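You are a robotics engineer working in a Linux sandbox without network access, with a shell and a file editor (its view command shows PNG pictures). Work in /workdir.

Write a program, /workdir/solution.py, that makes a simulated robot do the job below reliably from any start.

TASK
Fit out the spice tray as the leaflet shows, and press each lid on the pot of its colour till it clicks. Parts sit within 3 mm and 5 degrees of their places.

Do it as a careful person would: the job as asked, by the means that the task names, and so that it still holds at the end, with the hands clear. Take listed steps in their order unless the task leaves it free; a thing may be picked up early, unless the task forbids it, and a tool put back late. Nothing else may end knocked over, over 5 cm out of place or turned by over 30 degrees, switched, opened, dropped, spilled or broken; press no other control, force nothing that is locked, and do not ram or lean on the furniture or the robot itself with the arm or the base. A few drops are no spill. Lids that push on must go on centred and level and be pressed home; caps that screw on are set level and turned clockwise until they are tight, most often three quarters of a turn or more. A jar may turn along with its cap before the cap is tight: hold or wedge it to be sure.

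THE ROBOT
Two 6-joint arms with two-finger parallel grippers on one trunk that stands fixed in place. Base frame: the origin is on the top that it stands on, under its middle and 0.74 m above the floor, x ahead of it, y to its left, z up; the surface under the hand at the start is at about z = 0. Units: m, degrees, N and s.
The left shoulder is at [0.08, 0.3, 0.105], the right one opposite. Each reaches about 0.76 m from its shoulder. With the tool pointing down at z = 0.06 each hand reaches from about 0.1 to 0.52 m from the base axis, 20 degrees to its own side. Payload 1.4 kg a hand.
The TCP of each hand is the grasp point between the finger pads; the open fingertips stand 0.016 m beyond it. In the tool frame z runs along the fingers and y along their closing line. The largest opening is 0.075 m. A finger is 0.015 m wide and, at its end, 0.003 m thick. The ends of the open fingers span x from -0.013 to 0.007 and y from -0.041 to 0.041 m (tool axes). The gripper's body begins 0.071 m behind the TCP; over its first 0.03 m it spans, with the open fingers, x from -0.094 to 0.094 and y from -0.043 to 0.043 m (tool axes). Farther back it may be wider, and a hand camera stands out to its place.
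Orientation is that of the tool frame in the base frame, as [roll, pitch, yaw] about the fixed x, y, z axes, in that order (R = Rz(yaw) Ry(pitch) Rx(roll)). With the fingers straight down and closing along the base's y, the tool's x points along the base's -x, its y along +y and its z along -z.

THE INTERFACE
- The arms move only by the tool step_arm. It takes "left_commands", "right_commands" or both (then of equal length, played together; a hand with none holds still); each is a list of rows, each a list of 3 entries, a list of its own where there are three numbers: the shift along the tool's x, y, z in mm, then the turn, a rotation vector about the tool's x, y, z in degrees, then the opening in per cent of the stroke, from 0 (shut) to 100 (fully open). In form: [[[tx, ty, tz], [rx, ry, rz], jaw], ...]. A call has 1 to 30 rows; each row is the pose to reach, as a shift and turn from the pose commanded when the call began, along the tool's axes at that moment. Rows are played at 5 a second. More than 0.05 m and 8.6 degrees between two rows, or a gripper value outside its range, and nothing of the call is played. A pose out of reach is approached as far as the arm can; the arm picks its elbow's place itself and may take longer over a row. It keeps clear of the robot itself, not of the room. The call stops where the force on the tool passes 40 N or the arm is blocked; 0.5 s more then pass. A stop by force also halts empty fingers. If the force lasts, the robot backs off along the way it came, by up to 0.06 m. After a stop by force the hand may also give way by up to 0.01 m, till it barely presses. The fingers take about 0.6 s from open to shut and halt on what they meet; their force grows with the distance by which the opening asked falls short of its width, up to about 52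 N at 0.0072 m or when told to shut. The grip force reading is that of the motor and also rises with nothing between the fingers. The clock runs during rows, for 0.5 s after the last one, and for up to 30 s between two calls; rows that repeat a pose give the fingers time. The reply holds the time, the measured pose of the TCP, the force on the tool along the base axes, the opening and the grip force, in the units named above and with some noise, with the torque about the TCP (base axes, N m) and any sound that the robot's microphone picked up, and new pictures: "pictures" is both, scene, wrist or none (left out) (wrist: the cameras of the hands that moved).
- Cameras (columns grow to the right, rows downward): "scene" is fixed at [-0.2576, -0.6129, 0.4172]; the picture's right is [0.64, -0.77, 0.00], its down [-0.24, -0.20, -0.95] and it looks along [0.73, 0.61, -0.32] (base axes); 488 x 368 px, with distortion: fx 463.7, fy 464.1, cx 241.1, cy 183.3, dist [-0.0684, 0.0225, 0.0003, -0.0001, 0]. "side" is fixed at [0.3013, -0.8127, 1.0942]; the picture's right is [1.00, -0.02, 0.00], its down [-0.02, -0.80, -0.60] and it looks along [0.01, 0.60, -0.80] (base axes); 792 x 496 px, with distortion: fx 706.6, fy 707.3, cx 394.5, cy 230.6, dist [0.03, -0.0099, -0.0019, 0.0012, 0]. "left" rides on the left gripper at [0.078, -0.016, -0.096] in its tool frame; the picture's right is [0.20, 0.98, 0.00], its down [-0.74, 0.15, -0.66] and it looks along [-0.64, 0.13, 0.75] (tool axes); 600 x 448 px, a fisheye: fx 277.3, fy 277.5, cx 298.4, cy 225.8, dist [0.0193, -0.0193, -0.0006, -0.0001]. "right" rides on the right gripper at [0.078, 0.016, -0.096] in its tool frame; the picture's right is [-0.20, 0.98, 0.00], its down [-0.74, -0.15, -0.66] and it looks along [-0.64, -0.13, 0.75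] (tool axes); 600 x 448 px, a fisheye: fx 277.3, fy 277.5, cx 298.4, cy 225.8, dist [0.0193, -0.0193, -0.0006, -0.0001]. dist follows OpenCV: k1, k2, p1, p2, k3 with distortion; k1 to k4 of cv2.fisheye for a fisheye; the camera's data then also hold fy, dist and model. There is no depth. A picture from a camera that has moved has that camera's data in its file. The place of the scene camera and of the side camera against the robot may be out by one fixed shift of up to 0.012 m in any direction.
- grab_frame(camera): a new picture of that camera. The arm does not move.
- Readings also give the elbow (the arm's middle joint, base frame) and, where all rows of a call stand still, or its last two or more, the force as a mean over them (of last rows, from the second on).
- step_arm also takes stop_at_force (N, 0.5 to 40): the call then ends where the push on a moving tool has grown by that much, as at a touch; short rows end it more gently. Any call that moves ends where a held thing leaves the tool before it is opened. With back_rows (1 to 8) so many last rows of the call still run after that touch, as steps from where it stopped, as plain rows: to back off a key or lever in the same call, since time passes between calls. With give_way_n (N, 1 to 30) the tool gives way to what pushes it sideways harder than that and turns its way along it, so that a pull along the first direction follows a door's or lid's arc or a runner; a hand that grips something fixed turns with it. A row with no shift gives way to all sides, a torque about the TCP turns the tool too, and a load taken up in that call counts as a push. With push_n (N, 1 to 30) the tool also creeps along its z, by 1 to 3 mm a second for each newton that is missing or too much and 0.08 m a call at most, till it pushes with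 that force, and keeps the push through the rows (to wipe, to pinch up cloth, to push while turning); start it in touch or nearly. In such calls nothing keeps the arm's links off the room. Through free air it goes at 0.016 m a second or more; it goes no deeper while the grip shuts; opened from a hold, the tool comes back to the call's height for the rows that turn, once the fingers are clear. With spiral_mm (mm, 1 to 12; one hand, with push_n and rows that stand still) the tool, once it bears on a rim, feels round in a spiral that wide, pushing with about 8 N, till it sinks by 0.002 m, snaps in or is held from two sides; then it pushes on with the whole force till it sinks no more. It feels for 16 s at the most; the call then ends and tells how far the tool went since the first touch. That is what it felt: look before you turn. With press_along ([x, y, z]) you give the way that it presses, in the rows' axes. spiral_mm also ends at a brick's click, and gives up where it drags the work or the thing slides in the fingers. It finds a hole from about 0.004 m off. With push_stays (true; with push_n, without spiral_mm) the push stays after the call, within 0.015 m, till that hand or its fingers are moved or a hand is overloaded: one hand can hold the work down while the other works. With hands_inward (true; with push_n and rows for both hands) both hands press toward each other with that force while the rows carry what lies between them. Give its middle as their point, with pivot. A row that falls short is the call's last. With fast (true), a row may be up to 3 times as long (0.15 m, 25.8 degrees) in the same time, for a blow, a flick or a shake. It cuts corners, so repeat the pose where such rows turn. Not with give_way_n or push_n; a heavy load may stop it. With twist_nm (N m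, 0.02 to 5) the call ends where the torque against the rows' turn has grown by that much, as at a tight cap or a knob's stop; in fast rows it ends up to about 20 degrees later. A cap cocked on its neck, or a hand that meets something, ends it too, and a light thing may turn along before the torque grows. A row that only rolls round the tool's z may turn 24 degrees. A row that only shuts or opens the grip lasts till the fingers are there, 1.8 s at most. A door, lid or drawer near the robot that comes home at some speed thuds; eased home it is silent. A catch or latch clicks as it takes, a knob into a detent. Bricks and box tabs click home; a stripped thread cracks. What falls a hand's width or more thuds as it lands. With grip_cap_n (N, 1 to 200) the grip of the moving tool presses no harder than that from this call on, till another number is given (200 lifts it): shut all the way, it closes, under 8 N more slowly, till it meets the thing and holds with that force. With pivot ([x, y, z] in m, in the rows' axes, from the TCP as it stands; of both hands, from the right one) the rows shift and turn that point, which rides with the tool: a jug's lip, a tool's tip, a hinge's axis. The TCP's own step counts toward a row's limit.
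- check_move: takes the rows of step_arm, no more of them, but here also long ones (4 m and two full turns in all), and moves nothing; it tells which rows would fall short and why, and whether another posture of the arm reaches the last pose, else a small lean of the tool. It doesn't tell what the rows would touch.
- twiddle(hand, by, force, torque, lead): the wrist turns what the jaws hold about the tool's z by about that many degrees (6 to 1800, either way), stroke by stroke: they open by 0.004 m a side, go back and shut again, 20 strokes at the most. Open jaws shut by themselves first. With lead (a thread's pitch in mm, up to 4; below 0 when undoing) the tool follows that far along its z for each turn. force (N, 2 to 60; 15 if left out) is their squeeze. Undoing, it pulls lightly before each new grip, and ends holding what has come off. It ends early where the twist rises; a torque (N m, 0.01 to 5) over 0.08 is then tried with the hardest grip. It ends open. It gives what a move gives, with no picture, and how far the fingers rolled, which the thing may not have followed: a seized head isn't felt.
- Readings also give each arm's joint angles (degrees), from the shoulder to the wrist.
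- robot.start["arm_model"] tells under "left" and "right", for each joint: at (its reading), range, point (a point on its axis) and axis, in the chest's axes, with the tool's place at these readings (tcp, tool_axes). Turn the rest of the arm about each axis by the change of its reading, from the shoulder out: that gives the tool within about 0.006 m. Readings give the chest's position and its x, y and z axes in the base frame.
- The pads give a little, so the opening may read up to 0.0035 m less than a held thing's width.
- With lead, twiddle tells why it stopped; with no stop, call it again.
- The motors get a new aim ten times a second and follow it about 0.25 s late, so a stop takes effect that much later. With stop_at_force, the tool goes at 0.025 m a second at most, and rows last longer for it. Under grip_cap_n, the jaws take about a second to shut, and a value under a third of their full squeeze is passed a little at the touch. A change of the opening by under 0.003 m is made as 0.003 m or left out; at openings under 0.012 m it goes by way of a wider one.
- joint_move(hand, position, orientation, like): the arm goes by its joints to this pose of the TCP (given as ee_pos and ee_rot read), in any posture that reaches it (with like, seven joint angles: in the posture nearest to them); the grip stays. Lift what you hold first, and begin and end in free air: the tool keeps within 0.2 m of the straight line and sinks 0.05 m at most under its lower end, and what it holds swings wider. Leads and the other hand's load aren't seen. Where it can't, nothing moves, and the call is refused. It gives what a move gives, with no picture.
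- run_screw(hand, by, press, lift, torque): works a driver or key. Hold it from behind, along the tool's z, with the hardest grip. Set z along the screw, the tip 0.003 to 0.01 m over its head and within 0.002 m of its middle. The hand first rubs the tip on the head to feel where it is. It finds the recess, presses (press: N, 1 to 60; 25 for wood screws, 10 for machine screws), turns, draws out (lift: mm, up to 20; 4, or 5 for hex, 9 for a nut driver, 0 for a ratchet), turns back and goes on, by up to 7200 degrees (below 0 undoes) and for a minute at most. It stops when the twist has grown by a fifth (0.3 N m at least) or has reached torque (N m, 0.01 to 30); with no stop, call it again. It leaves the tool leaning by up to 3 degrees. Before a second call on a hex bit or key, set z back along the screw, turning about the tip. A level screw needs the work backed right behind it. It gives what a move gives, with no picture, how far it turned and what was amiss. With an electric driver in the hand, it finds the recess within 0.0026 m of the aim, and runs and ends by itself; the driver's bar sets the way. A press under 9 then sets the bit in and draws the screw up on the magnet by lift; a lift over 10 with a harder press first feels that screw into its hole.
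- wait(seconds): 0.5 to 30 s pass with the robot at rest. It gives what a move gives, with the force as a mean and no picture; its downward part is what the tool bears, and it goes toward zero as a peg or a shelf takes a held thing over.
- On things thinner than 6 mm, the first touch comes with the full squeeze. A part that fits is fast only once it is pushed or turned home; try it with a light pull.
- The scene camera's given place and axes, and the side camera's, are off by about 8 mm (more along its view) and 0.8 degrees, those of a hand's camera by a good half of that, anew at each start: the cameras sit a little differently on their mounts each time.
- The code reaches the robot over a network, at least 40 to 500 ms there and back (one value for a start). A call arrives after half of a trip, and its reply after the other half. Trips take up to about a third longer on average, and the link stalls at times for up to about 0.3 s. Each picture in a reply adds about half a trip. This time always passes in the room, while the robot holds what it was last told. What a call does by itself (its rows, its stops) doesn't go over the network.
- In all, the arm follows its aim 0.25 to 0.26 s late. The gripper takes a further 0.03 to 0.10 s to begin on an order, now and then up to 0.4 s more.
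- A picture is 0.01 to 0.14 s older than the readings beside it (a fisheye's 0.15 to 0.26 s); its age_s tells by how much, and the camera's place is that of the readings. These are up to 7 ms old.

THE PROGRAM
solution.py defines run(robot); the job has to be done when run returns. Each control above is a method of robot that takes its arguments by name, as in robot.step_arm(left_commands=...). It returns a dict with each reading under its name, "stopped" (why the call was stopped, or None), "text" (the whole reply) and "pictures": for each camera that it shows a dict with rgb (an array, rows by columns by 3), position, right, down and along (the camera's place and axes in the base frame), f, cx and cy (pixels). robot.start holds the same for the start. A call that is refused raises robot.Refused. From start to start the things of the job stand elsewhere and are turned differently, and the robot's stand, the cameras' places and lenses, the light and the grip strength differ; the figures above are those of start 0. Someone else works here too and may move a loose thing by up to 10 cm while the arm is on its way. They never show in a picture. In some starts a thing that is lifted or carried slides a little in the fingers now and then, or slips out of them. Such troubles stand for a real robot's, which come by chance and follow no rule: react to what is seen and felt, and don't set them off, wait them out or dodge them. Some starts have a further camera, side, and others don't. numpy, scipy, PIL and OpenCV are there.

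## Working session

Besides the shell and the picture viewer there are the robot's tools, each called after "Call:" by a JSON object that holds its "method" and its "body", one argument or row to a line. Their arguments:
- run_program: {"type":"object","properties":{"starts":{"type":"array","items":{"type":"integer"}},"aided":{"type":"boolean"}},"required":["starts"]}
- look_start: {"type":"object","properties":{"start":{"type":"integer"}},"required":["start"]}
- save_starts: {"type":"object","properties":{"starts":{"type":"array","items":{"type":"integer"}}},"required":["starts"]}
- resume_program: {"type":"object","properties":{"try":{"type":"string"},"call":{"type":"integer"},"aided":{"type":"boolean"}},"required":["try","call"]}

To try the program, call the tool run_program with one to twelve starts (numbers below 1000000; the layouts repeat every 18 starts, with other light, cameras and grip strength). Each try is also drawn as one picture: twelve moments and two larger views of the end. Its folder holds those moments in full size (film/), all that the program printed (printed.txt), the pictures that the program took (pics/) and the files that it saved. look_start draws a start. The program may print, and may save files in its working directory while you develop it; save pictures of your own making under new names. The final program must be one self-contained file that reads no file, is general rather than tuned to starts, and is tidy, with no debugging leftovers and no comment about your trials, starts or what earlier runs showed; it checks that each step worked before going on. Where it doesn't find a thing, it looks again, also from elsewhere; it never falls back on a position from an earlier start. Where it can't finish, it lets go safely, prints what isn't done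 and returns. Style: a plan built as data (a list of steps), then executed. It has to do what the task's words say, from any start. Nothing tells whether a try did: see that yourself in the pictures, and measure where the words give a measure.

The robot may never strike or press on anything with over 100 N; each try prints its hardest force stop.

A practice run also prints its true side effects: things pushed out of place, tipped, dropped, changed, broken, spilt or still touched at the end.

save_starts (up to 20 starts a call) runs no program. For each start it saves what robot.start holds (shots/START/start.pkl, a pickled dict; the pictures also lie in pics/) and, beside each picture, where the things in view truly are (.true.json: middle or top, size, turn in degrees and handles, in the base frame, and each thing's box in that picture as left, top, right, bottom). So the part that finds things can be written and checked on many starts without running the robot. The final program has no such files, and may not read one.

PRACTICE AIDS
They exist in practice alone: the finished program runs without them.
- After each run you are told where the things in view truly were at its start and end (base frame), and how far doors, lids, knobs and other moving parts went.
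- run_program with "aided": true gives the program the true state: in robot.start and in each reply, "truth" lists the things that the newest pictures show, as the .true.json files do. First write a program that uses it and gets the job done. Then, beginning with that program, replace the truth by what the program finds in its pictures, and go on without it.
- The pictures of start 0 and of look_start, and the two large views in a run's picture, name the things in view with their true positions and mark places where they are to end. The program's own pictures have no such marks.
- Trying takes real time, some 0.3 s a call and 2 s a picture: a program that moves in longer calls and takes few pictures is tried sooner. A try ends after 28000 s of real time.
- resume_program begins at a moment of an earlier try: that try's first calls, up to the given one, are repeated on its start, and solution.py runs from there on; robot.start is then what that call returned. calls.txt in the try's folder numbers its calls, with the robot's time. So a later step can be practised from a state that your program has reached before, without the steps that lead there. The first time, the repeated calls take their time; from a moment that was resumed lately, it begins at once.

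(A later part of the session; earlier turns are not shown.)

```bash
cd /workdir && wc -l src/*.py dev/*.py && cat src/a_geometry.py src/b_shapes.py
```

```text
   168 src/a_geometry.py
   219 src/b_shapes.py
   194 src/c_vision.py
   170 src/d_search.py
   161 src/e_arm.py
    51 src/f_calibration.py
   184 src/g_planning.py
    17 dev/devtail.py
    38 dev/dims.py
    78 dev/fingerba.py
    42 dev/kin.py
    38 dev/off.py
    29 dev/rig.py
   864 dev/sol.py
    11 dev/t_board.py
    13 dev/t_board2.py
    16 dev/t_cal.py
    24 dev/t_col.py
    21 dev/t_col2.py
    23 dev/t_find.py
    30 dev/t_lab.py
    15 dev/t_leaf.py
    11 dev/t_map.py
    30 dev/t_plan.py
    11 dev/t_zoom.py
    35 dev/vis.py
    17 dev/x_survey.py
  2510 total
"""Fit out the spice tray: dividers, pots and lids, in the order of the leaflet.

The hands' cameras find every part by fitting solid models to the pictures.  Each
camera is calibrated against its own fingertips and each arm against the tray, and
the last centimetres of every move are steered by what the camera shows.
Lengths are in metres and angles in radians unless a name or a comment says otherwise.
"""
from dataclasses import dataclass, field

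import cv2
import numpy as np
from scipy.optimize import least_squares
from scipy.spatial.transform import Rotation

MM = 1e-3
DEG = np.pi / 180
X, Y, Z = np.eye(3)


class Setback(Exception):
    """A step did not work out; it may be tried again."""


# ---------------------------------------------------------------- poses
# A pose is a 4 x 4 matrix.  All helpers also take stacks of them.

def norm(v):
    return np.linalg.norm(v, axis=-1)


def unit(v):
    return v / (norm(v)[..., None] + 1e-12)


def dot(a, b):
    return (a * b).sum(-1)


def shift(offset):
    offset = np.asarray(offset, float)
    pose = np.zeros(offset.shape[:-1] + (4, 4)) + np.eye(4)
    pose[..., :3, 3] = offset
    return pose


def turn(axis, angle, centre=(0, 0, 0)):
    """The turn by an angle about the line through a centre."""
    vector = np.asarray(axis) * np.asarray(angle, float)[..., None]
    pose = np.zeros(vector.shape[:-1] + (4, 4)) + np.eye(4)
    matrices = Rotation.from_rotvec(vector.reshape(-1, 3)).as_matrix()
    pose[..., :3, :3] = matrices.reshape(vector.shape + (3,))
    return shift(centre) @ pose @ shift(-np.asarray(centre))


def inverse(pose):
    return np.linalg.inv(pose)


def origin(pose):
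    return pose[..., :3, 3]


def rotate(pose, vector):
    return (pose[..., :3, :3] @ np.asarray(vector, float)[..., None])[..., 0]


def carry(pose, points):
    """Points (n x 3) of a pose's frame, in the outer frame."""
    return points @ np.swapaxes(pose[..., :3, :3], -1, -2) + origin(pose)[..., None, :]


def frame(axes, position):
    pose = shift(position)
    pose[:3, :3] = Rotation.from_matrix(axes).as_matrix()
    return pose


def from_step(step):
    """The pose for a shift and a rotation vector, six numbers in all."""
    return shift(step[:3]) @ turn(step[3:], 1.0)


def to_step(pose):
    return np.r_[origin(pose), Rotation.from_matrix(pose[:3, :3]).as_rotvec()]


def blend(start, end, share):
    """The pose a share of the straight way from start to end."""
    return start @ from_step(share * to_step(inverse(start) @ end))


def angle_about(axis, a, b):
    return np.arctan2(dot(axis, np.cross(a, b)), dot(a, b) - dot(a, axis) * dot(b, axis))


def tilt_of(pose):
    return np.arccos(np.clip(pose[..., 2, 2], -1, 1))


def heading(vector):
    return np.arctan2(vector[..., 1], vector[..., 0])


def grid(*axes):
    """All combinations of the given values, as one flat array for each argument."""
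    return [a.ravel() for a in np.meshgrid(*axes, indexing="ij")]


FINGERS_DOWN = turn(Y, np.pi)


# ---------------------------------------------------------------- kinematics

class Chain:
    """Closed-form kinematics of an arm: a swivel, three parallel hinges and a wrist."""

    def __init__(self, start, side):
        model = start["arm_model"][side]
        chest = frame(np.array(start["chest axes"]).T, start["chest position"])
        used = [i for i, (low, high) in enumerate(model["range"]) if high > low]
        self.rest = np.radians(model["at"])[used]
        self.range = np.radians(model["range"])[used]
        self.points = carry(chest, np.array(model["point"])[used])
        self.axes = unit(rotate(chest, np.array(model["axis"])[used]))
        self.tool = chest @ frame(np.array(model["tool_axes"]).T, model["tcp"])
        self.base = self.points[0] * [1, 1, 0]
        self.wrist = self.points[4] + self.axes[4] * dot(self.points[5] - self.points[4],
                                                         self.axes[4])

    def link(self, joints, count):
        """How the part of the arm behind so many joints has moved from its rest."""
        pose = np.eye(4)
        for i in range(count):
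            pose = pose @ turn(self.axes[i], joints[..., i] - self.rest[i], self.points[i])
        return pose

    def forward(self, joints):
        return self.link(joints, 6) @ self.tool

    def solve(self, pose):
        """The joint angles for a pose; beyond reach, the elbow's are out of range."""
        swivel, hinge, _, _, bend, roll = self.axes
        shoulder, elbow, cuff = self.points[1:4]
        motion = pose @ inverse(self.tool)
        wrist = rotate(motion, self.wrist) + origin(motion)
        first = angle_about(swivel, self.wrist - self.base, wrist - self.base)
        motion = turn(swivel, -first, self.base) @ motion
        wrist = rotate(motion, self.wrist) + origin(motion)
        pointing = rotate(motion, roll)
        fifth = (np.arcsin(np.clip(dot(pointing, hinge), -1, 1)) - np.arcsin(dot(roll, hinge))
                 ) * np.sign(dot(np.cross(bend, roll), hinge))
        pitch = angle_about(hinge, roll, pointing)
        sixth = angle_about(roll, rotate(inverse(motion), hinge), rotate(turn(bend, -fifth), hinge))
        span = wrist - rotate(turn(hinge, pitch), self.wrist - cuff) - shoulder
        upper, fore = elbow - shoulder, cuff - elbow
        cosine = (norm(span) ** 2 - norm(upper) ** 2 - norm(fore) ** 2) / (
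            2 * norm(upper) * norm(fore))
        third = np.arccos(np.clip(cosine, -1, 1)) - angle_about(hinge, upper, fore)
        second = angle_about(hinge, upper + rotate(turn(hinge, third), fore), span)
        fourth = pitch - second - third
        third = np.where(abs(cosine) < 1, third, -np.pi)
        return self.rest + np.stack([first, second, third, fourth, fifth, sixth], -1)

    def margin(self, joints):
        """How far the nearest joint is from its end."""
        return np.minimum(joints - self.range[:, 0], self.range[:, 1] - joints).min(-1)


# ---------------------------------------------------------------- solids
# Solids are given in mm.  Each tells where rays hit it, where its edges and faces lie
# and how far points are from it.

def spaced(low, high, step):
    """The middles of equal pieces of a range, each about a step long."""
    count = max(1, round((high - low) / step))
    return low + (np.arange(count) + 0.5) * (high - low) / count


class Block:
    def __init__(self, material, *ranges):
        self.material = material
        self.low, self.high = np.sort(ranges).T * MM

    def hit(self, eye, rays):
        """The depth at which each ray enters, and through which kind of face."""
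        ends = np.array([self.low - eye, self.high - eye])[:, None] / (rays + 1e-12)
        near, far = ends.min(0), ends.max(0)
        depth = near.max(-1)
        return np.where((depth > 0) & (depth < far.min(-1)), depth, FAR), near.argmax(-1)

    def edges(self, eye, step):
        """Points on the edges, with the edges' directions."""
        for axis in range(3):
            values = list(zip(self.low, self.high))
            values[axis] = spaced(*values[axis], step)
            points = np.stack(grid(*values), -1)
            yield points, np.eye(3)[axis] + 0 * points

    def faces(self, step):
        """Points on the faces, with normals as long as the areas that they stand for."""
        size = self.high - self.low
        for axis in range(3):
            for level, sign in ((self.low[axis], -1), (self.high[axis], 1)):
                values = [spaced(low, high, step) for low, high in zip(self.low, self.high)]
                values[axis] = [level]
                points = np.stack(grid(*values), -1)
                area = size.prod() / size[axis] / len(points)
                yield points, sign * area * np.eye(3)[axis] + 0 * points

    def distance(self, points):
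        beyond = np.maximum(self.low - points, points - self.high)
        return norm(np.maximum(beyond, 0)) + np.minimum(beyond.max(-1), 0)


class Tube:
    def __init__(self, material, radii, heights):
        self.material = material
        self.inner, self.outer = np.array(radii) * MM
        self.bottom, self.top = np.array(heights) * MM

    def hit(self, eye, rays):
        def crossings(radius):
            square = dot(rays[:, :2], rays[:, :2]) + 1e-12
            middle = -rays[:, :2] @ eye[:2] / square
            gap = middle ** 2 - (eye[:2] @ eye[:2] - radius ** 2) / square
            half = np.sqrt(abs(gap)) * np.sign(gap)
            return middle - half, middle + half

        caps = (np.array([[self.bottom], [self.top]]) - eye[2]) / (rays[:, 2] + 1e-12)
        wall_in, wall_out = crossings(self.outer)
        bore_in, bore_out = crossings(self.inner)
        depth = np.maximum(caps.min(0), wall_in)
        in_bore = (bore_in < depth) & (depth < bore_out)
        face = np.where(in_bore, 1, np.where(wall_in < depth, 2, 0))
        depth = np.where(in_bore, bore_out, depth)
        return np.where((depth > 0) & (depth < np.minimum(caps.max(0), wall_out)), depth, FAR), face

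    @staticmethod
    def circle(radius, step):
        angles = spaced(0, 2 * np.pi, min(step / radius, 0.8))
        return np.stack([np.cos(angles), np.sin(angles), 0 * angles], -1)

    def edges(self, eye, step):
        for radius in filter(None, (self.inner, self.outer)):
            spokes = self.circle(radius, step)
            for height in (self.bottom, self.top):
                yield radius * spokes + height * Z, np.cross(Z, spokes)
        if norm(eye[:2]) > self.outer:
            aside = np.arccos(self.outer / norm(eye[:2]))
            angles, heights = grid(heading(eye) + np.array([-aside, aside]),
                                   spaced(self.bottom, self.top, step))
            points = np.stack([self.outer * np.cos(angles), self.outer * np.sin(angles), heights], -1)
            yield points, Z + 0 * points

    def faces(self, step):
        spokes = self.circle(self.outer, step)
        heights = spaced(self.bottom, self.top, step)
        area = 2 * np.pi * self.outer * (self.top - self.bottom) / len(spokes) / len(heights)
        for height in heights:
            yield self.outer * spokes + height * Z, area * spokes
        radii = spaced(self.inner, self.outer, step)
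        for radius in radii:
            spokes = self.circle(radius, step)
            area = 2 * np.pi * radius * (self.outer - self.inner) / len(spokes) / len(radii)
            for height, sign in ((self.bottom, -1), (self.top, 1)):
                yield radius * spokes + height * Z, sign * area * Z + 0 * spokes

    def distance(self, points):
        beyond = np.stack([norm(points[..., :2]) - self.outer,
                           np.maximum(self.bottom - points[..., 2], points[..., 2] - self.top)], -1)
        return norm(np.maximum(beyond, 0)) + np.minimum(beyond.max(-1), 0)


class Thing:
    """A rigid thing.  Its frame lies in the middle of its underside, with z up.

    The solids show it as it is; the hull is a plainer form without hollows.
    """

    def __init__(self, kind, colour, solids, hull, step):
        self.kind, self.colour, self.solids, self.hull = kind, colour, solids, hull
        self.round = isinstance(hull[0], Tube)
        self.name = f"{colour} {kind}" if colour in COLOURS else kind
        self.step = step * MM
        self.pose, self.merit, self.placed = None, 0.0, False
        self.skin = []
        for solid in hull:
            points, normals = map(np.concatenate, zip(*solid.faces(2.5 * self.step)))
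            bare = self.distance(points + 0.2 * MM * unit(normals)) > 0
            self.skin.append((solid.material, points[bare], normals[bare]))
        self.corners = np.concatenate([points for solid in hull
                                       for points, _ in solid.edges(Z, 2.5 * self.step)])
        self.middle = (self.corners.min(0) + self.corners.max(0)) / 2
        self.radius = norm(self.corners - self.middle).max()

    @property
    def centre(self):
        return origin(self.pose @ shift(self.middle))

    def distance(self, points):
        return np.min([solid.distance(points) for solid in self.hull], 0)

    def lowest(self, poses):
        return carry(poses, self.corners)[..., 2].min(-1)

    def rested(self, poses, level):
        """The poses, raised or lowered till the thing rests on a level."""
        return shift(Z * (level - self.lowest(poses))[..., None]) @ poses

    def cast(self, eye, rays):
        """For rays in the thing's frame: the depth, the material and the kind of face met."""
        depths, faces = map(np.array, zip(*(solid.hit(eye, rays) for solid in self.solids)))
        first, each = depths.argmin(0), np.arange(len(rays))
        materials = np.array([MATERIALS.index(solid.material) for solid in self.solids])
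        met = depths[first, each] < FAR
        return depths[first, each], np.where(met, materials[first], 0), faces[first, each] * met


# ---------------------------------------------------------------- the parts

FAR = 9.0
COLOURS = ("green", "yellow", "red", "black", "orange", "blue")
MATERIALS = ("unknown", "wood", "hollow", "tray", "paper", "board", "hand") + COLOURS
BOARD_TOP = 18 * MM
TRAY_FLOOR = 8 * MM
TRAY_TOP = 36 * MM
CELL_PITCH = 56 * MM
POT_HEIGHT = 42 * MM
PLUG_DEPTH = 5 * MM


def make_tray():
    solids = [Block("tray", (-86, 86), (-58, 58), (1, 8.3))]
    for s in (-1, 1):
        solids += [Block("tray", (-91, 91), (s * 58, s * 63), (1, 36)),
                   Block("tray", (s * 86, s * 91), (-58, 58), (1, 36))]
        solids += [Block("tray", span, (s * 54, s * 58), (8, 36))
                   for span in ((-86, -30.3), (-25.7, 25.7), (30.3, 86))]
        solids += [Block("tray", (s * 82, s * 86), span, (8, 36))
                   for span in ((-54, -2.3), (2.3, 54))]
    return Thing("tray", "tray", solids, [Block("tray", (-91, 91), (-63, 63), (0, 36))], 5)


def make_divider(kind):
    if kind == "long divider":
        half, whole, notched = 85.3, (0, 14), (14, 28)
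        spans = ((-half, -30.3), (-25.7, 25.7), (30.3, half))
    else:
        half, whole, notched = 57.3, (14, 28), (0, 14)
        spans = ((-half, -2.3), (2.3, half))
    solids = [Block("wood", (-half, half), (-1.8, 1.8), whole)]
    solids += [Block("wood", span, (-1.8, 1.8), notched) for span in spans]
    return Thing(kind, "wood", solids, [Block("wood", (-half, half), (-2, 2), (0, 28))], 2.5)


def make_pot(colour):
    rim = Tube("wood", (17.65, 21.8), (35, 42))
    solids = [rim, Tube(colour, (17.8, 21.8), (0.8, 35)), Tube(colour, (0, 17.8), (0.8, 2)),
              Tube("hollow", (17.64, 17.8), (2, 41.99)), Tube("hollow", (0, 17.8), (2, 4))]
    hull = [rim, Tube(colour, (0, 21.8), (0, 35)), Tube("hollow", (0, 17.65), (35, 42))]
    return Thing("pot", colour, solids, hull, 2.5)


def make_lid(colour):
    solids = [Tube("wood", (0, 17.2), (0, 5.7)), Tube(colour, (0, 21.8), (5.7, 8.7)),
              Tube(colour, (0, 7.05), (8.7, 23))]
    return Thing("lid", colour, solids, solids, 2)


def make_board(depth):
    slab = [Block("board", (-depth / 2, depth / 2), (-121, 121), (0, 18))]
    return Thing("board", "board", slab, slab, 8)


def make_leaflet():
    sheet = [Block("paper", (-210, 210), (-3, 3), (0, 300))]
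    return Thing("leaflet", "paper", sheet, sheet, 12)


def make_post(position, height):
    """The foot of an arm or of the trunk, with a column up to a height in mm."""
    column = [Tube("hand", (0, 55), (0, 100)), Tube("hand", (0, 30), (100, height))]
    post = Thing("post", "hand", column, column, 10)
    post.pose = shift(position)
    return post
```

```bash
cd /workdir && cat src/c_vision.py src/d_search.py
```

```text
# ---------------------------------------------------------------- pictures

class View:
    """A picture of a hand's camera, with the state of the arm when it was taken."""

    def __init__(self, arm, picture):
        self.arm, self.joints, self.width = arm, arm.joints, arm.width
        self.focal = np.array([picture["f"], picture["fy"]])
        self.centre = np.array([picture["cx"], picture["cy"]])
        self.lens = np.r_[picture["dist"][::-1], 1]
        self.image = cv2.GaussianBlur(picture["rgb"].astype(np.float32), (0, 0), 0.6)
        self.image *= arm.balance
        self.likeness = classify(self.image)
        self.masks = {held: self.open_to(held) for held in (False, True)}

    @property
    def tool(self):
        return self.arm.chain.forward(self.joints + self.arm.offsets)

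    @property
    def pose(self):
        return self.tool @ self.arm.mount

    def project(self, points):
        """The pixels of points that are given in the camera's frame."""
        aside = np.hypot(points[..., 0], points[..., 1]) + 1e-12
        angle = np.arctan2(aside, points[..., 2])
        bent = angle * np.polyval(self.lens, np.minimum(angle, 1.3) ** 2)
        return points[..., :2] * (bent / aside)[..., None] * self.focal + self.centre

    def rays(self, pixels):
        """The directions of pixels in the camera's frame."""
        offset = (pixels - self.centre) / self.focal
        angle = bent = norm(offset)[..., None]
        for _ in range(5):
            angle = bent / np.polyval(self.lens, np.minimum(angle, 1.3) ** 2)
        return np.concatenate([unit(offset) * np.sin(angle), np.cos(angle)], -1)

    def cover(self, mask, points, grow=0):
        """Clear the patch of a mask that points in the camera's frame span."""
        outline = cv2.convexHull(self.project(points).round().astype(np.int32))
        cv2.fillConvexPoly(mask, outline, 0)
        cv2.polylines(mask, [outline], True, 0, 1 + 2 * grow)

    def open_to(self, held=False):
        """1 where the hand does not hide the room (or a thing that it holds), else 0."""
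        mask = np.zeros(self.image.shape[:2], np.float32)
        cv2.circle(mask, tuple(self.centre.round().astype(int)), IMAGE_RADIUS, 1, -1)
        mask[[0, -1]] = mask[:, [0, -1]] = 0
        for part in hand_screens(self.arm.side, self.width, held):
            self.cover(mask, carry(inverse(self.arm.mount), part), 2)
        return mask


IMAGE_RADIUS = 282


def sample(image, pixels):
    """An image's values at pixels; 0 outside it."""
    flat = pixels.reshape(-1, pixels.shape[-2], 2).astype(np.float32)
    values = cv2.remap(image, flat[..., 0], flat[..., 1], cv2.INTER_LINEAR)
    return values.reshape(pixels.shape[:-1] + image.shape[2:])


# How each material looks.  Glow grows with saturation and brightness; matt is the
# brightness without highlights.
LOOKS = {
    "wood": dict(hue=(29, 48), saturation=(0.28, 0.58), brightness=(0.27, 9)),
    "hollow": dict(hue=(28.5, 42), saturation=(0.44, 9), brightness=(-1, 0.38)),
    "tray": dict(hue=(16, 28.5), saturation=(0.42, 9), glow=(-1, 0.96)),
    "paper": dict(saturation=(-1, 0.17), brightness=(0.5, 9)),
    "board": dict(saturation=(-1, 0.12), brightness=(0.17, 0.47)),
    "green": dict(hue=(105, 150), saturation=(0.31, 9)),
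    "yellow": dict(hue=(39, 58), saturation=(0.52, 9), glow=(0.85, 9)),
    "red": dict(hue=(-15, 12), saturation=(0.3, 9)),
    "black": dict(saturation=(-1, 0.2), matt=(-1, 0.235)),
    "orange": dict(hue=(12, 30), saturation=(0.4, 9), glow=(0.92, 9)),
    "blue": dict(hue=(200, 240), saturation=(0.3, 9))}
SOFTNESS = dict(hue=5, saturation=0.1, brightness=0.12, glow=0.12, matt=0.12)


def classify(image):
    """For each material, how much each pixel looks like it, from 0 to 1."""
    hue, saturation, value = cv2.split(cv2.cvtColor(image / 255, cv2.COLOR_RGB2HSV))
    traits = dict(hue=(hue + 60) % 360 - 60, saturation=saturation, brightness=value,
                  glow=saturation + 0.6 * value,
                  matt=cv2.morphologyEx(value, cv2.MORPH_OPEN, np.ones((5, 5))))
    return {material: np.prod([
        np.clip(0.5 + np.minimum(traits[name] - low, high - traits[name]) / SOFTNESS[name], 0, 1)
        for name, (low, high) in look.items()], 0) for material, look in LOOKS.items()}


# ---------------------------------------------------------------- fitting models to pictures

def pixel_normals(view, local, points, tangents):
    """The pixels of edge points, and the directions across the edges there."""
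    pixels = view.project(carry(local, points))
    ahead = unit(view.project(carry(local, points + 0.1 * MM * tangents)) - pixels)
    return pixels, ahead[:, ::-1] * [1, -1]


def hidden(view, rays, depths, others):
    """Which points (rays in the camera's frame, and depths) lie behind other things."""
    behind = np.zeros(len(rays), bool)
    for other in others:
        camera = inverse(other.pose) @ view.pose
        towards, turned = other.middle - origin(camera), rotate(camera, rays)
        near = norm(np.cross(turned, towards)) < other.radius
        if near.any():
            behind[near] |= other.cast(origin(camera), turned[near])[0] < depths[near] - MM
    return behind


def visible_edges(view, thing, pose, others):
    """Points on the edges that a view shows clearly, their directions and the two materials."""
    local = inverse(view.pose) @ pose
    eye = origin(inverse(local))
    points, tangents = map(np.concatenate, zip(*(
        edge for solid in thing.solids for edge in solid.edges(eye, thing.step))))
    pixels, across = pixel_normals(view, local, points, tangents)
    probes = view.rays(pixels + np.array([-1.5, -0.04, 0.04, 1.5])[:, None, None] * across)
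    depth, material, face = (values.reshape(4, -1) for values in
                             thing.cast(eye, probes.reshape(-1, 3) @ local[:3, :3]))
    surface, distance = 3 * material + face, norm(points - eye)
    keep = ((abs(depth[1:3].min(0) - distance) < 2 * MM)
            & ((surface[1] != surface[2]) | (abs(depth[1] - depth[2]) > 3 * MM))
            & (surface[0] == surface[1]) & (surface[2] == surface[3])
            & (sample(view.masks[thing is view.arm.load], pixels) > 0.9))
    keep[keep] = ~hidden(view, probes[1, keep], distance[keep], others)
    return points[keep], tangents[keep], material[1:3, keep]


def seek_edges(view, pixels, across, sides, span):
    """How far from each pixel its edge lies, and how clear it is.

    Over a wide span the edge is where the expected materials meet, over a narrow one
    where the colour changes most.
    """
    offsets = np.arange(-span - 2, span + 2.1, 0.5)
    lines = pixels[:, None] + offsets[:, None] * across[:, None]
    if span > 3:
        profile = sum(sample(view.likeness[MATERIALS[m]], lines)
                      * (1.0 * (sides[1] == m) - (sides[0] == m))[:, None]
                      for m in set(sides.ravel()) - {0}) + 0 * lines[..., 0]
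        strength = sum(np.roll(profile, -k, 1) - np.roll(profile, k, 1) for k in (2, 4)) / 1.5
    else:
        sideways = (across[:, ::-1] * [1, -1])[:, None]
        profile = sum(sample(view.image, lines + k * sideways) for k in (-1, 0, 1)) / 3
        strength = (norm(np.roll(profile, -1, 1) - np.roll(profile, 1, 1))
                    / (norm(profile) + 100) - 0.012) / 0.04
    best = 4 + (strength * np.exp(-0.5 * (offsets / span) ** 2))[:, 4:-4].argmax(1)
    before, peak, after = (strength[np.arange(len(best)), best + k] for k in (-1, 0, 1))
    refined = np.clip((after - before) / np.maximum(2 * peak - before - after, 1e-6), -2, 2)
    return offsets[best] + refined / 4, np.clip(peak, 0, 1)


def fit_edges(views, edges_of, pose, anchor, spread, spans):
    """Move a pose till its edges lie on those in the views.

    The spread tells how far the pose may be out along and about the anchor's axes.
    Returns the pose and the share of its edges that the views bear out.
    """
    step, stiffness = np.zeros(6), np.diag(np.array(spread) ** -2.0)
    for span in spans:
        poses = np.array([anchor @ from_step(step + nudge) @ inverse(anchor) @ pose
                          for nudge in 1e-4 * np.eye(7, 6, -1)])
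        found = []
        for view in views:
            local = inverse(view.pose) @ poses
            points, tangents, sides = edges_of(view, poses[0])
            if len(points):
                pixels, across = pixel_normals(view, local[0], points, tangents)
                slopes = dot(view.project(carry(local[1:], points)) - pixels, across).T / 1e-4
                found.append((slopes, *seek_edges(view, pixels, across, sides, span)))
        if sum(len(part[0]) for part in found) < 20:
            return pose, 0.0
        slopes, gaps, clarity = map(np.concatenate, zip(*found))
        change = np.zeros(6)
        for width in span * np.array([1, 0.6, 0.4, 0.3, 0.2, 0.2, 0.2, 0.2]):
            weights = clarity / (1 + ((gaps - slopes @ change) / width) ** 2) / (span / 2) ** 2
            change = np.linalg.solve(slopes.T * weights @ slopes + stiffness,
                                     slopes.T * weights @ gaps - stiffness @ step)
        step += change
    support = np.mean(clarity * (abs(gaps - slopes @ change) < 0.4 * span))
    return anchor @ from_step(step) @ inverse(anchor) @ pose, support


def fit(views, thing, pose, spread, others=(), spans=(10, 6, 4, 3, 2, 2), axes=np.eye(4)):
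    """Fit a thing to views; the spread is in mm and degrees, along and about the given axes."""
    anchor = frame(axes[:3, :3], origin(pose @ shift(thing.middle)))
    return fit_edges(views, lambda view, now: visible_edges(view, thing, now, others), pose,
                     anchor, np.array(spread) * np.repeat([MM, DEG], 3), spans)


# ---------------------------------------------------------------- searching for things

# The ways in which each kind of thing may rest: its tilt in degrees, and the height under it.
RESTS = {
    "tray": [(0, 0)],
    "long divider": [(0, BOARD_TOP), (0, BOARD_TOP), (90, 0), (90, BOARD_TOP)],
    "pot": [(0, 0), (0, BOARD_TOP), (30, 0), (30, 0), (90, 0), (90, 0), (90, BOARD_TOP), (180, 0)],
    "lid": [(0, 0), (0, BOARD_TOP), (25, 0), (45, 0), (60, 0), (60, 0), (135, 0), (135, BOARD_TOP)]}
RESTS["short divider"] = RESTS["long divider"]
MAP_STEP = 4 * MM
MAP_POINTS = np.stack(np.meshgrid(np.arange(0.08, 0.66, MAP_STEP), np.arange(-0.58, 0.58, MAP_STEP),
                                  [0.0], indexing="ij"), -1)[:, :, 0]


def unexplained(view, others):
    """1 where a view shows neither the hand nor one of the other things, else 0."""
    mask = view.masks[False].copy()
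    for other in others:
        points = carry(inverse(view.pose) @ other.pose, other.corners)
        points = points[unit(points)[:, 2] > 0.3]
        if len(points):
            view.cover(mask, points)
    return mask


def chart(views, masks, material, height, unseen=0.0):
    """A map of the table: how far the views show a material at a height over each spot."""
    total = seen = 0
    for view, mask in zip(views, masks):
        points = carry(inverse(view.pose), MAP_POINTS + height * Z)
        weight = sample(mask, view.project(points)) / norm(points) ** 2
        total += weight * sample(view.likeness[material], view.project(points))
        seen += weight
    return (total + 3 * unseen) / (seen + 3)


def likely_spots(views, masks, thing):
    """The spots of the table where the views show patches of a thing's colours and size."""
    spots, size, height = [], thing.radius / MAP_STEP, 30 * MM
    for material, count in [(thing.colour, 5)] + [("wood", 3)] * (thing.kind == "pot"):
        share = chart(views, masks, material, height)
        contrast = cv2.GaussianBlur(share, (0, 0), size / 3) - cv2.GaussianBlur(share, (0, 0), size)
        for _ in range(count):
            for spot in spots + [view.arm.chain.base + 40 * MM * X for view in views]:
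                contrast[norm((MAP_POINTS - spot)[..., :2]) < (45 if spot[2] else 55) * MM] = 0
            if contrast.max() > 0.01:
                spots.append(MAP_POINTS[np.unravel_index(contrast.argmax(), share.shape)] + height * Z)
    return spots


def coverage(views, masks, thing, poses, spot):
    """For each material and pose: how much of it is in view, and how much of that looks right."""
    seen, right = np.zeros((2, len(MATERIALS), len(poses)))
    for view, mask in zip(views, masks):
        local = (inverse(view.pose) @ poses).astype(np.float32)
        for material, points, normals in thing.skin:
            points = carry(local, points.astype(np.float32))
            facing = -dot(normals.astype(np.float32) @ np.swapaxes(local[:, :3, :3], 1, 2), points)
            pixels = view.project(points)
            area = (np.maximum(facing, 0) / norm(points) ** 3 * sample(mask, pixels)
                    * norm(spot - origin(view.pose)))
            seen[MATERIALS.index(material)] += area.sum(1)
            right[MATERIALS.index(material)] += dot(area, sample(view.likeness[material], pixels))
    return seen, right


def best_rests(views, masks, thing, spot):
    """The poses near a spot that agree best with the views, by a narrowing random search."""
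    def poses_of(states):
        x, y, yaw, tilt, level = states.T
        poses = shift(np.c_[x, y, 0 * x]) @ turn(Z, yaw) @ turn(X, tilt) @ shift(-thing.middle)
        return thing.rested(poses, level)

    random = np.random.default_rng(0)
    rests = np.array(RESTS[thing.kind]) * [DEG, 1]
    count, reach = 100, 0.3 * thing.radius
    spread = np.array([reach, reach, 0.5, 12 * DEG, 2 * MM]) * np.ones((len(rests), 1, 5))
    spread[abs(np.sin(2 * rests[:, 0])) < 0.01, :, 3] = 0
    states = np.concatenate([random.normal(spot[:2], reach, (len(rests), count, 2)),
                             random.uniform(-np.pi, np.pi, (len(rests), count, 1)),
                             rests[:, None].repeat(count, 1)], -1)
    for narrowing in (0.6, 0.4, 0.25, 0.15, 0.1, 0.06, 0.04, 0):
        seen, right = coverage(views, masks, thing, poses_of(states.reshape(-1, 5)), spot)
        scores = (right - 0.4 * seen).sum(0).reshape(states.shape[:2])
        scores /= 0.6 * seen.sum(0).max() + 1e-9
        leading = np.argsort(-scores.max(1))[:max(3, round(narrowing * 12))]
        leading = leading[scores.max(1)[leading] >= scores.max() - narrowing / 2 - 0.08]
        best = np.argsort(-scores[leading], 1)[:, :5, None]
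        states, spread = np.take_along_axis(states[leading], best, 1), spread[leading]
        states = np.concatenate([states, random.normal(states.repeat(14, 1), narrowing * spread)], 1)
    return poses_of(states[:, 0])[scores[leading].max(1) > 0.05]


def merit_of(views, masks, thing, pose, others):
    """How well a pose bears up, from 0 to about 1: by its edges, colours and surroundings."""
    centre = origin(pose @ shift(thing.middle))
    seen, right = (sums[:, 0] for sums in coverage(views, masks, thing, pose[None], centre))
    paint, least = MATERIALS.index(thing.colour), 0.1 * thing.radius ** 2
    colours = right.sum() / (seen.sum() + 5 * least) * right[paint] / (seen[paint] + 5 * least)
    supports, weights, spills = [], [], []
    for view, mask in zip(views, masks):
        middle = origin(inverse(view.pose) @ shift(centre))
        ring = unit(np.cross(middle, Tube.circle(1, 0.2))) * thing.radius
        weights.append(sample(mask, view.project(middle + 0.6 * ring)).mean() / norm(middle) + 1e-9)
        spills.append(sample(view.likeness[thing.colour] * mask, view.project(middle + 1.3 * ring)).mean())
        supports.append(fit([view], thing, pose, (2, 2, 2, 1, 1, 1), others, (3, 2))[1])
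    return np.sqrt(colours) * np.average(np.array(supports) * (1 - np.array(spills)) ** 2, 0, weights)


def search(views, thing, others, near=None):
    """Find a thing in views, anywhere or near a given spot: its likeliest pose and its merit."""
    masks = [unexplained(view, others) for view in views]
    results = [(None, 0.0)]
    for spot in likely_spots(views, masks, thing) if near is None else [near]:
        ring = spot + thing.radius / 2 * Tube.circle(1, 1)
        worth = np.array([sample(mask, view.project(carry(inverse(view.pose), ring))).mean()
                          / norm(spot - origin(view.pose)) for view, mask in zip(views, masks)])
        chosen = [i for i in np.argsort(-worth) if worth[i] > max(1, 0.4 * worth.max())
                  and views[i].arm is views[worth.argmax()].arm][:3]
        close, clear = [views[i] for i in chosen], [masks[i] for i in chosen]
        for pose in best_rests(close, clear, thing, spot) if chosen else ():
            tilting = 6 if abs(np.sin(2 * tilt_of(pose))) > 0.1 else 1
            pose, _ = fit(close, thing, pose, (3, 3, 2, tilting, tilting, 3), others, (4, 3, 3))
            results.append((pose, merit_of(close, clear, thing, pose, others)))
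        if max(merit for _, merit in results) > SURE:
            break
    search.all = sorted(results, key=lambda result: -result[1])
    return max(results, key=lambda result: result[1])


SURE = 0.55


def find_leaflet(views):
    """The leaflet on its stand, found by its lower border against the table."""
    leaflet = make_leaflet()
    foot, side = np.linspace(-200, 200, 21), np.linspace(10, 90, 5)
    x, y, yaw = grid(np.arange(0.42, 0.68, 0.005), np.arange(-0.25, 0.25, 0.01), [-4, 0, 4])
    poses = shift(np.c_[x, y, 0 * x]) @ turn(Z, (90 + yaw) * DEG) @ turn(X, 30 * DEG)
    score = 0
    for inward in (1, -1):
        border = np.r_[np.c_[foot, 0 * foot, 0 * foot + 7 * inward],
                       np.c_[0 * side + 210 - 9 * inward, 0 * side, side],
                       np.c_[0 * side - 210 + 9 * inward, 0 * side, side]] * MM
        for view in views:
            pixels = view.project(carry(inverse(view.pose) @ poses, border))
            score += inward * sample((view.likeness["paper"] - 0.5) * view.masks[False], pixels).sum(1)
    leaflet.pose = poses[score.argmax()]
    return leaflet


def find_board(views, depth, others):
    """The board of the given depth (mm) on the side of the arm that took the views."""
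    board = make_board(depth)
    masks = [unexplained(view, others) for view in views]
    evidence = chart(views, masks, "board", BOARD_TOP, 0.6) - 0.6
    span = np.arange(-50, 51) * MAP_STEP
    patch = np.stack(grid(span, span, [BOARD_TOP / 2]), -1)
    options = []
    for yaw in np.arange(-21, 22, 3) * DEG:
        gaps = board.distance(carry(turn(Z, -yaw), patch)).reshape(len(span), -1)
        score = cv2.filter2D(evidence, -1, 2.0 * (gaps < 0) - (gaps < 16 * MM), borderType=cv2.BORDER_REPLICATE)
        score[MAP_POINTS[..., 1] * views[0].arm.outward < 0] = -np.inf
        spot = MAP_POINTS[np.unravel_index(score.argmax(), score.shape)]
        options.append((score.max(), shift(spot) @ turn(Z, yaw)))
    pose = max(options, key=lambda option: option[0])[1]
    board.pose, _ = fit(views, board, pose, (4, 4, 1, 0.3, 0.3, 2), others, (8, 5, 4))
    return board
```

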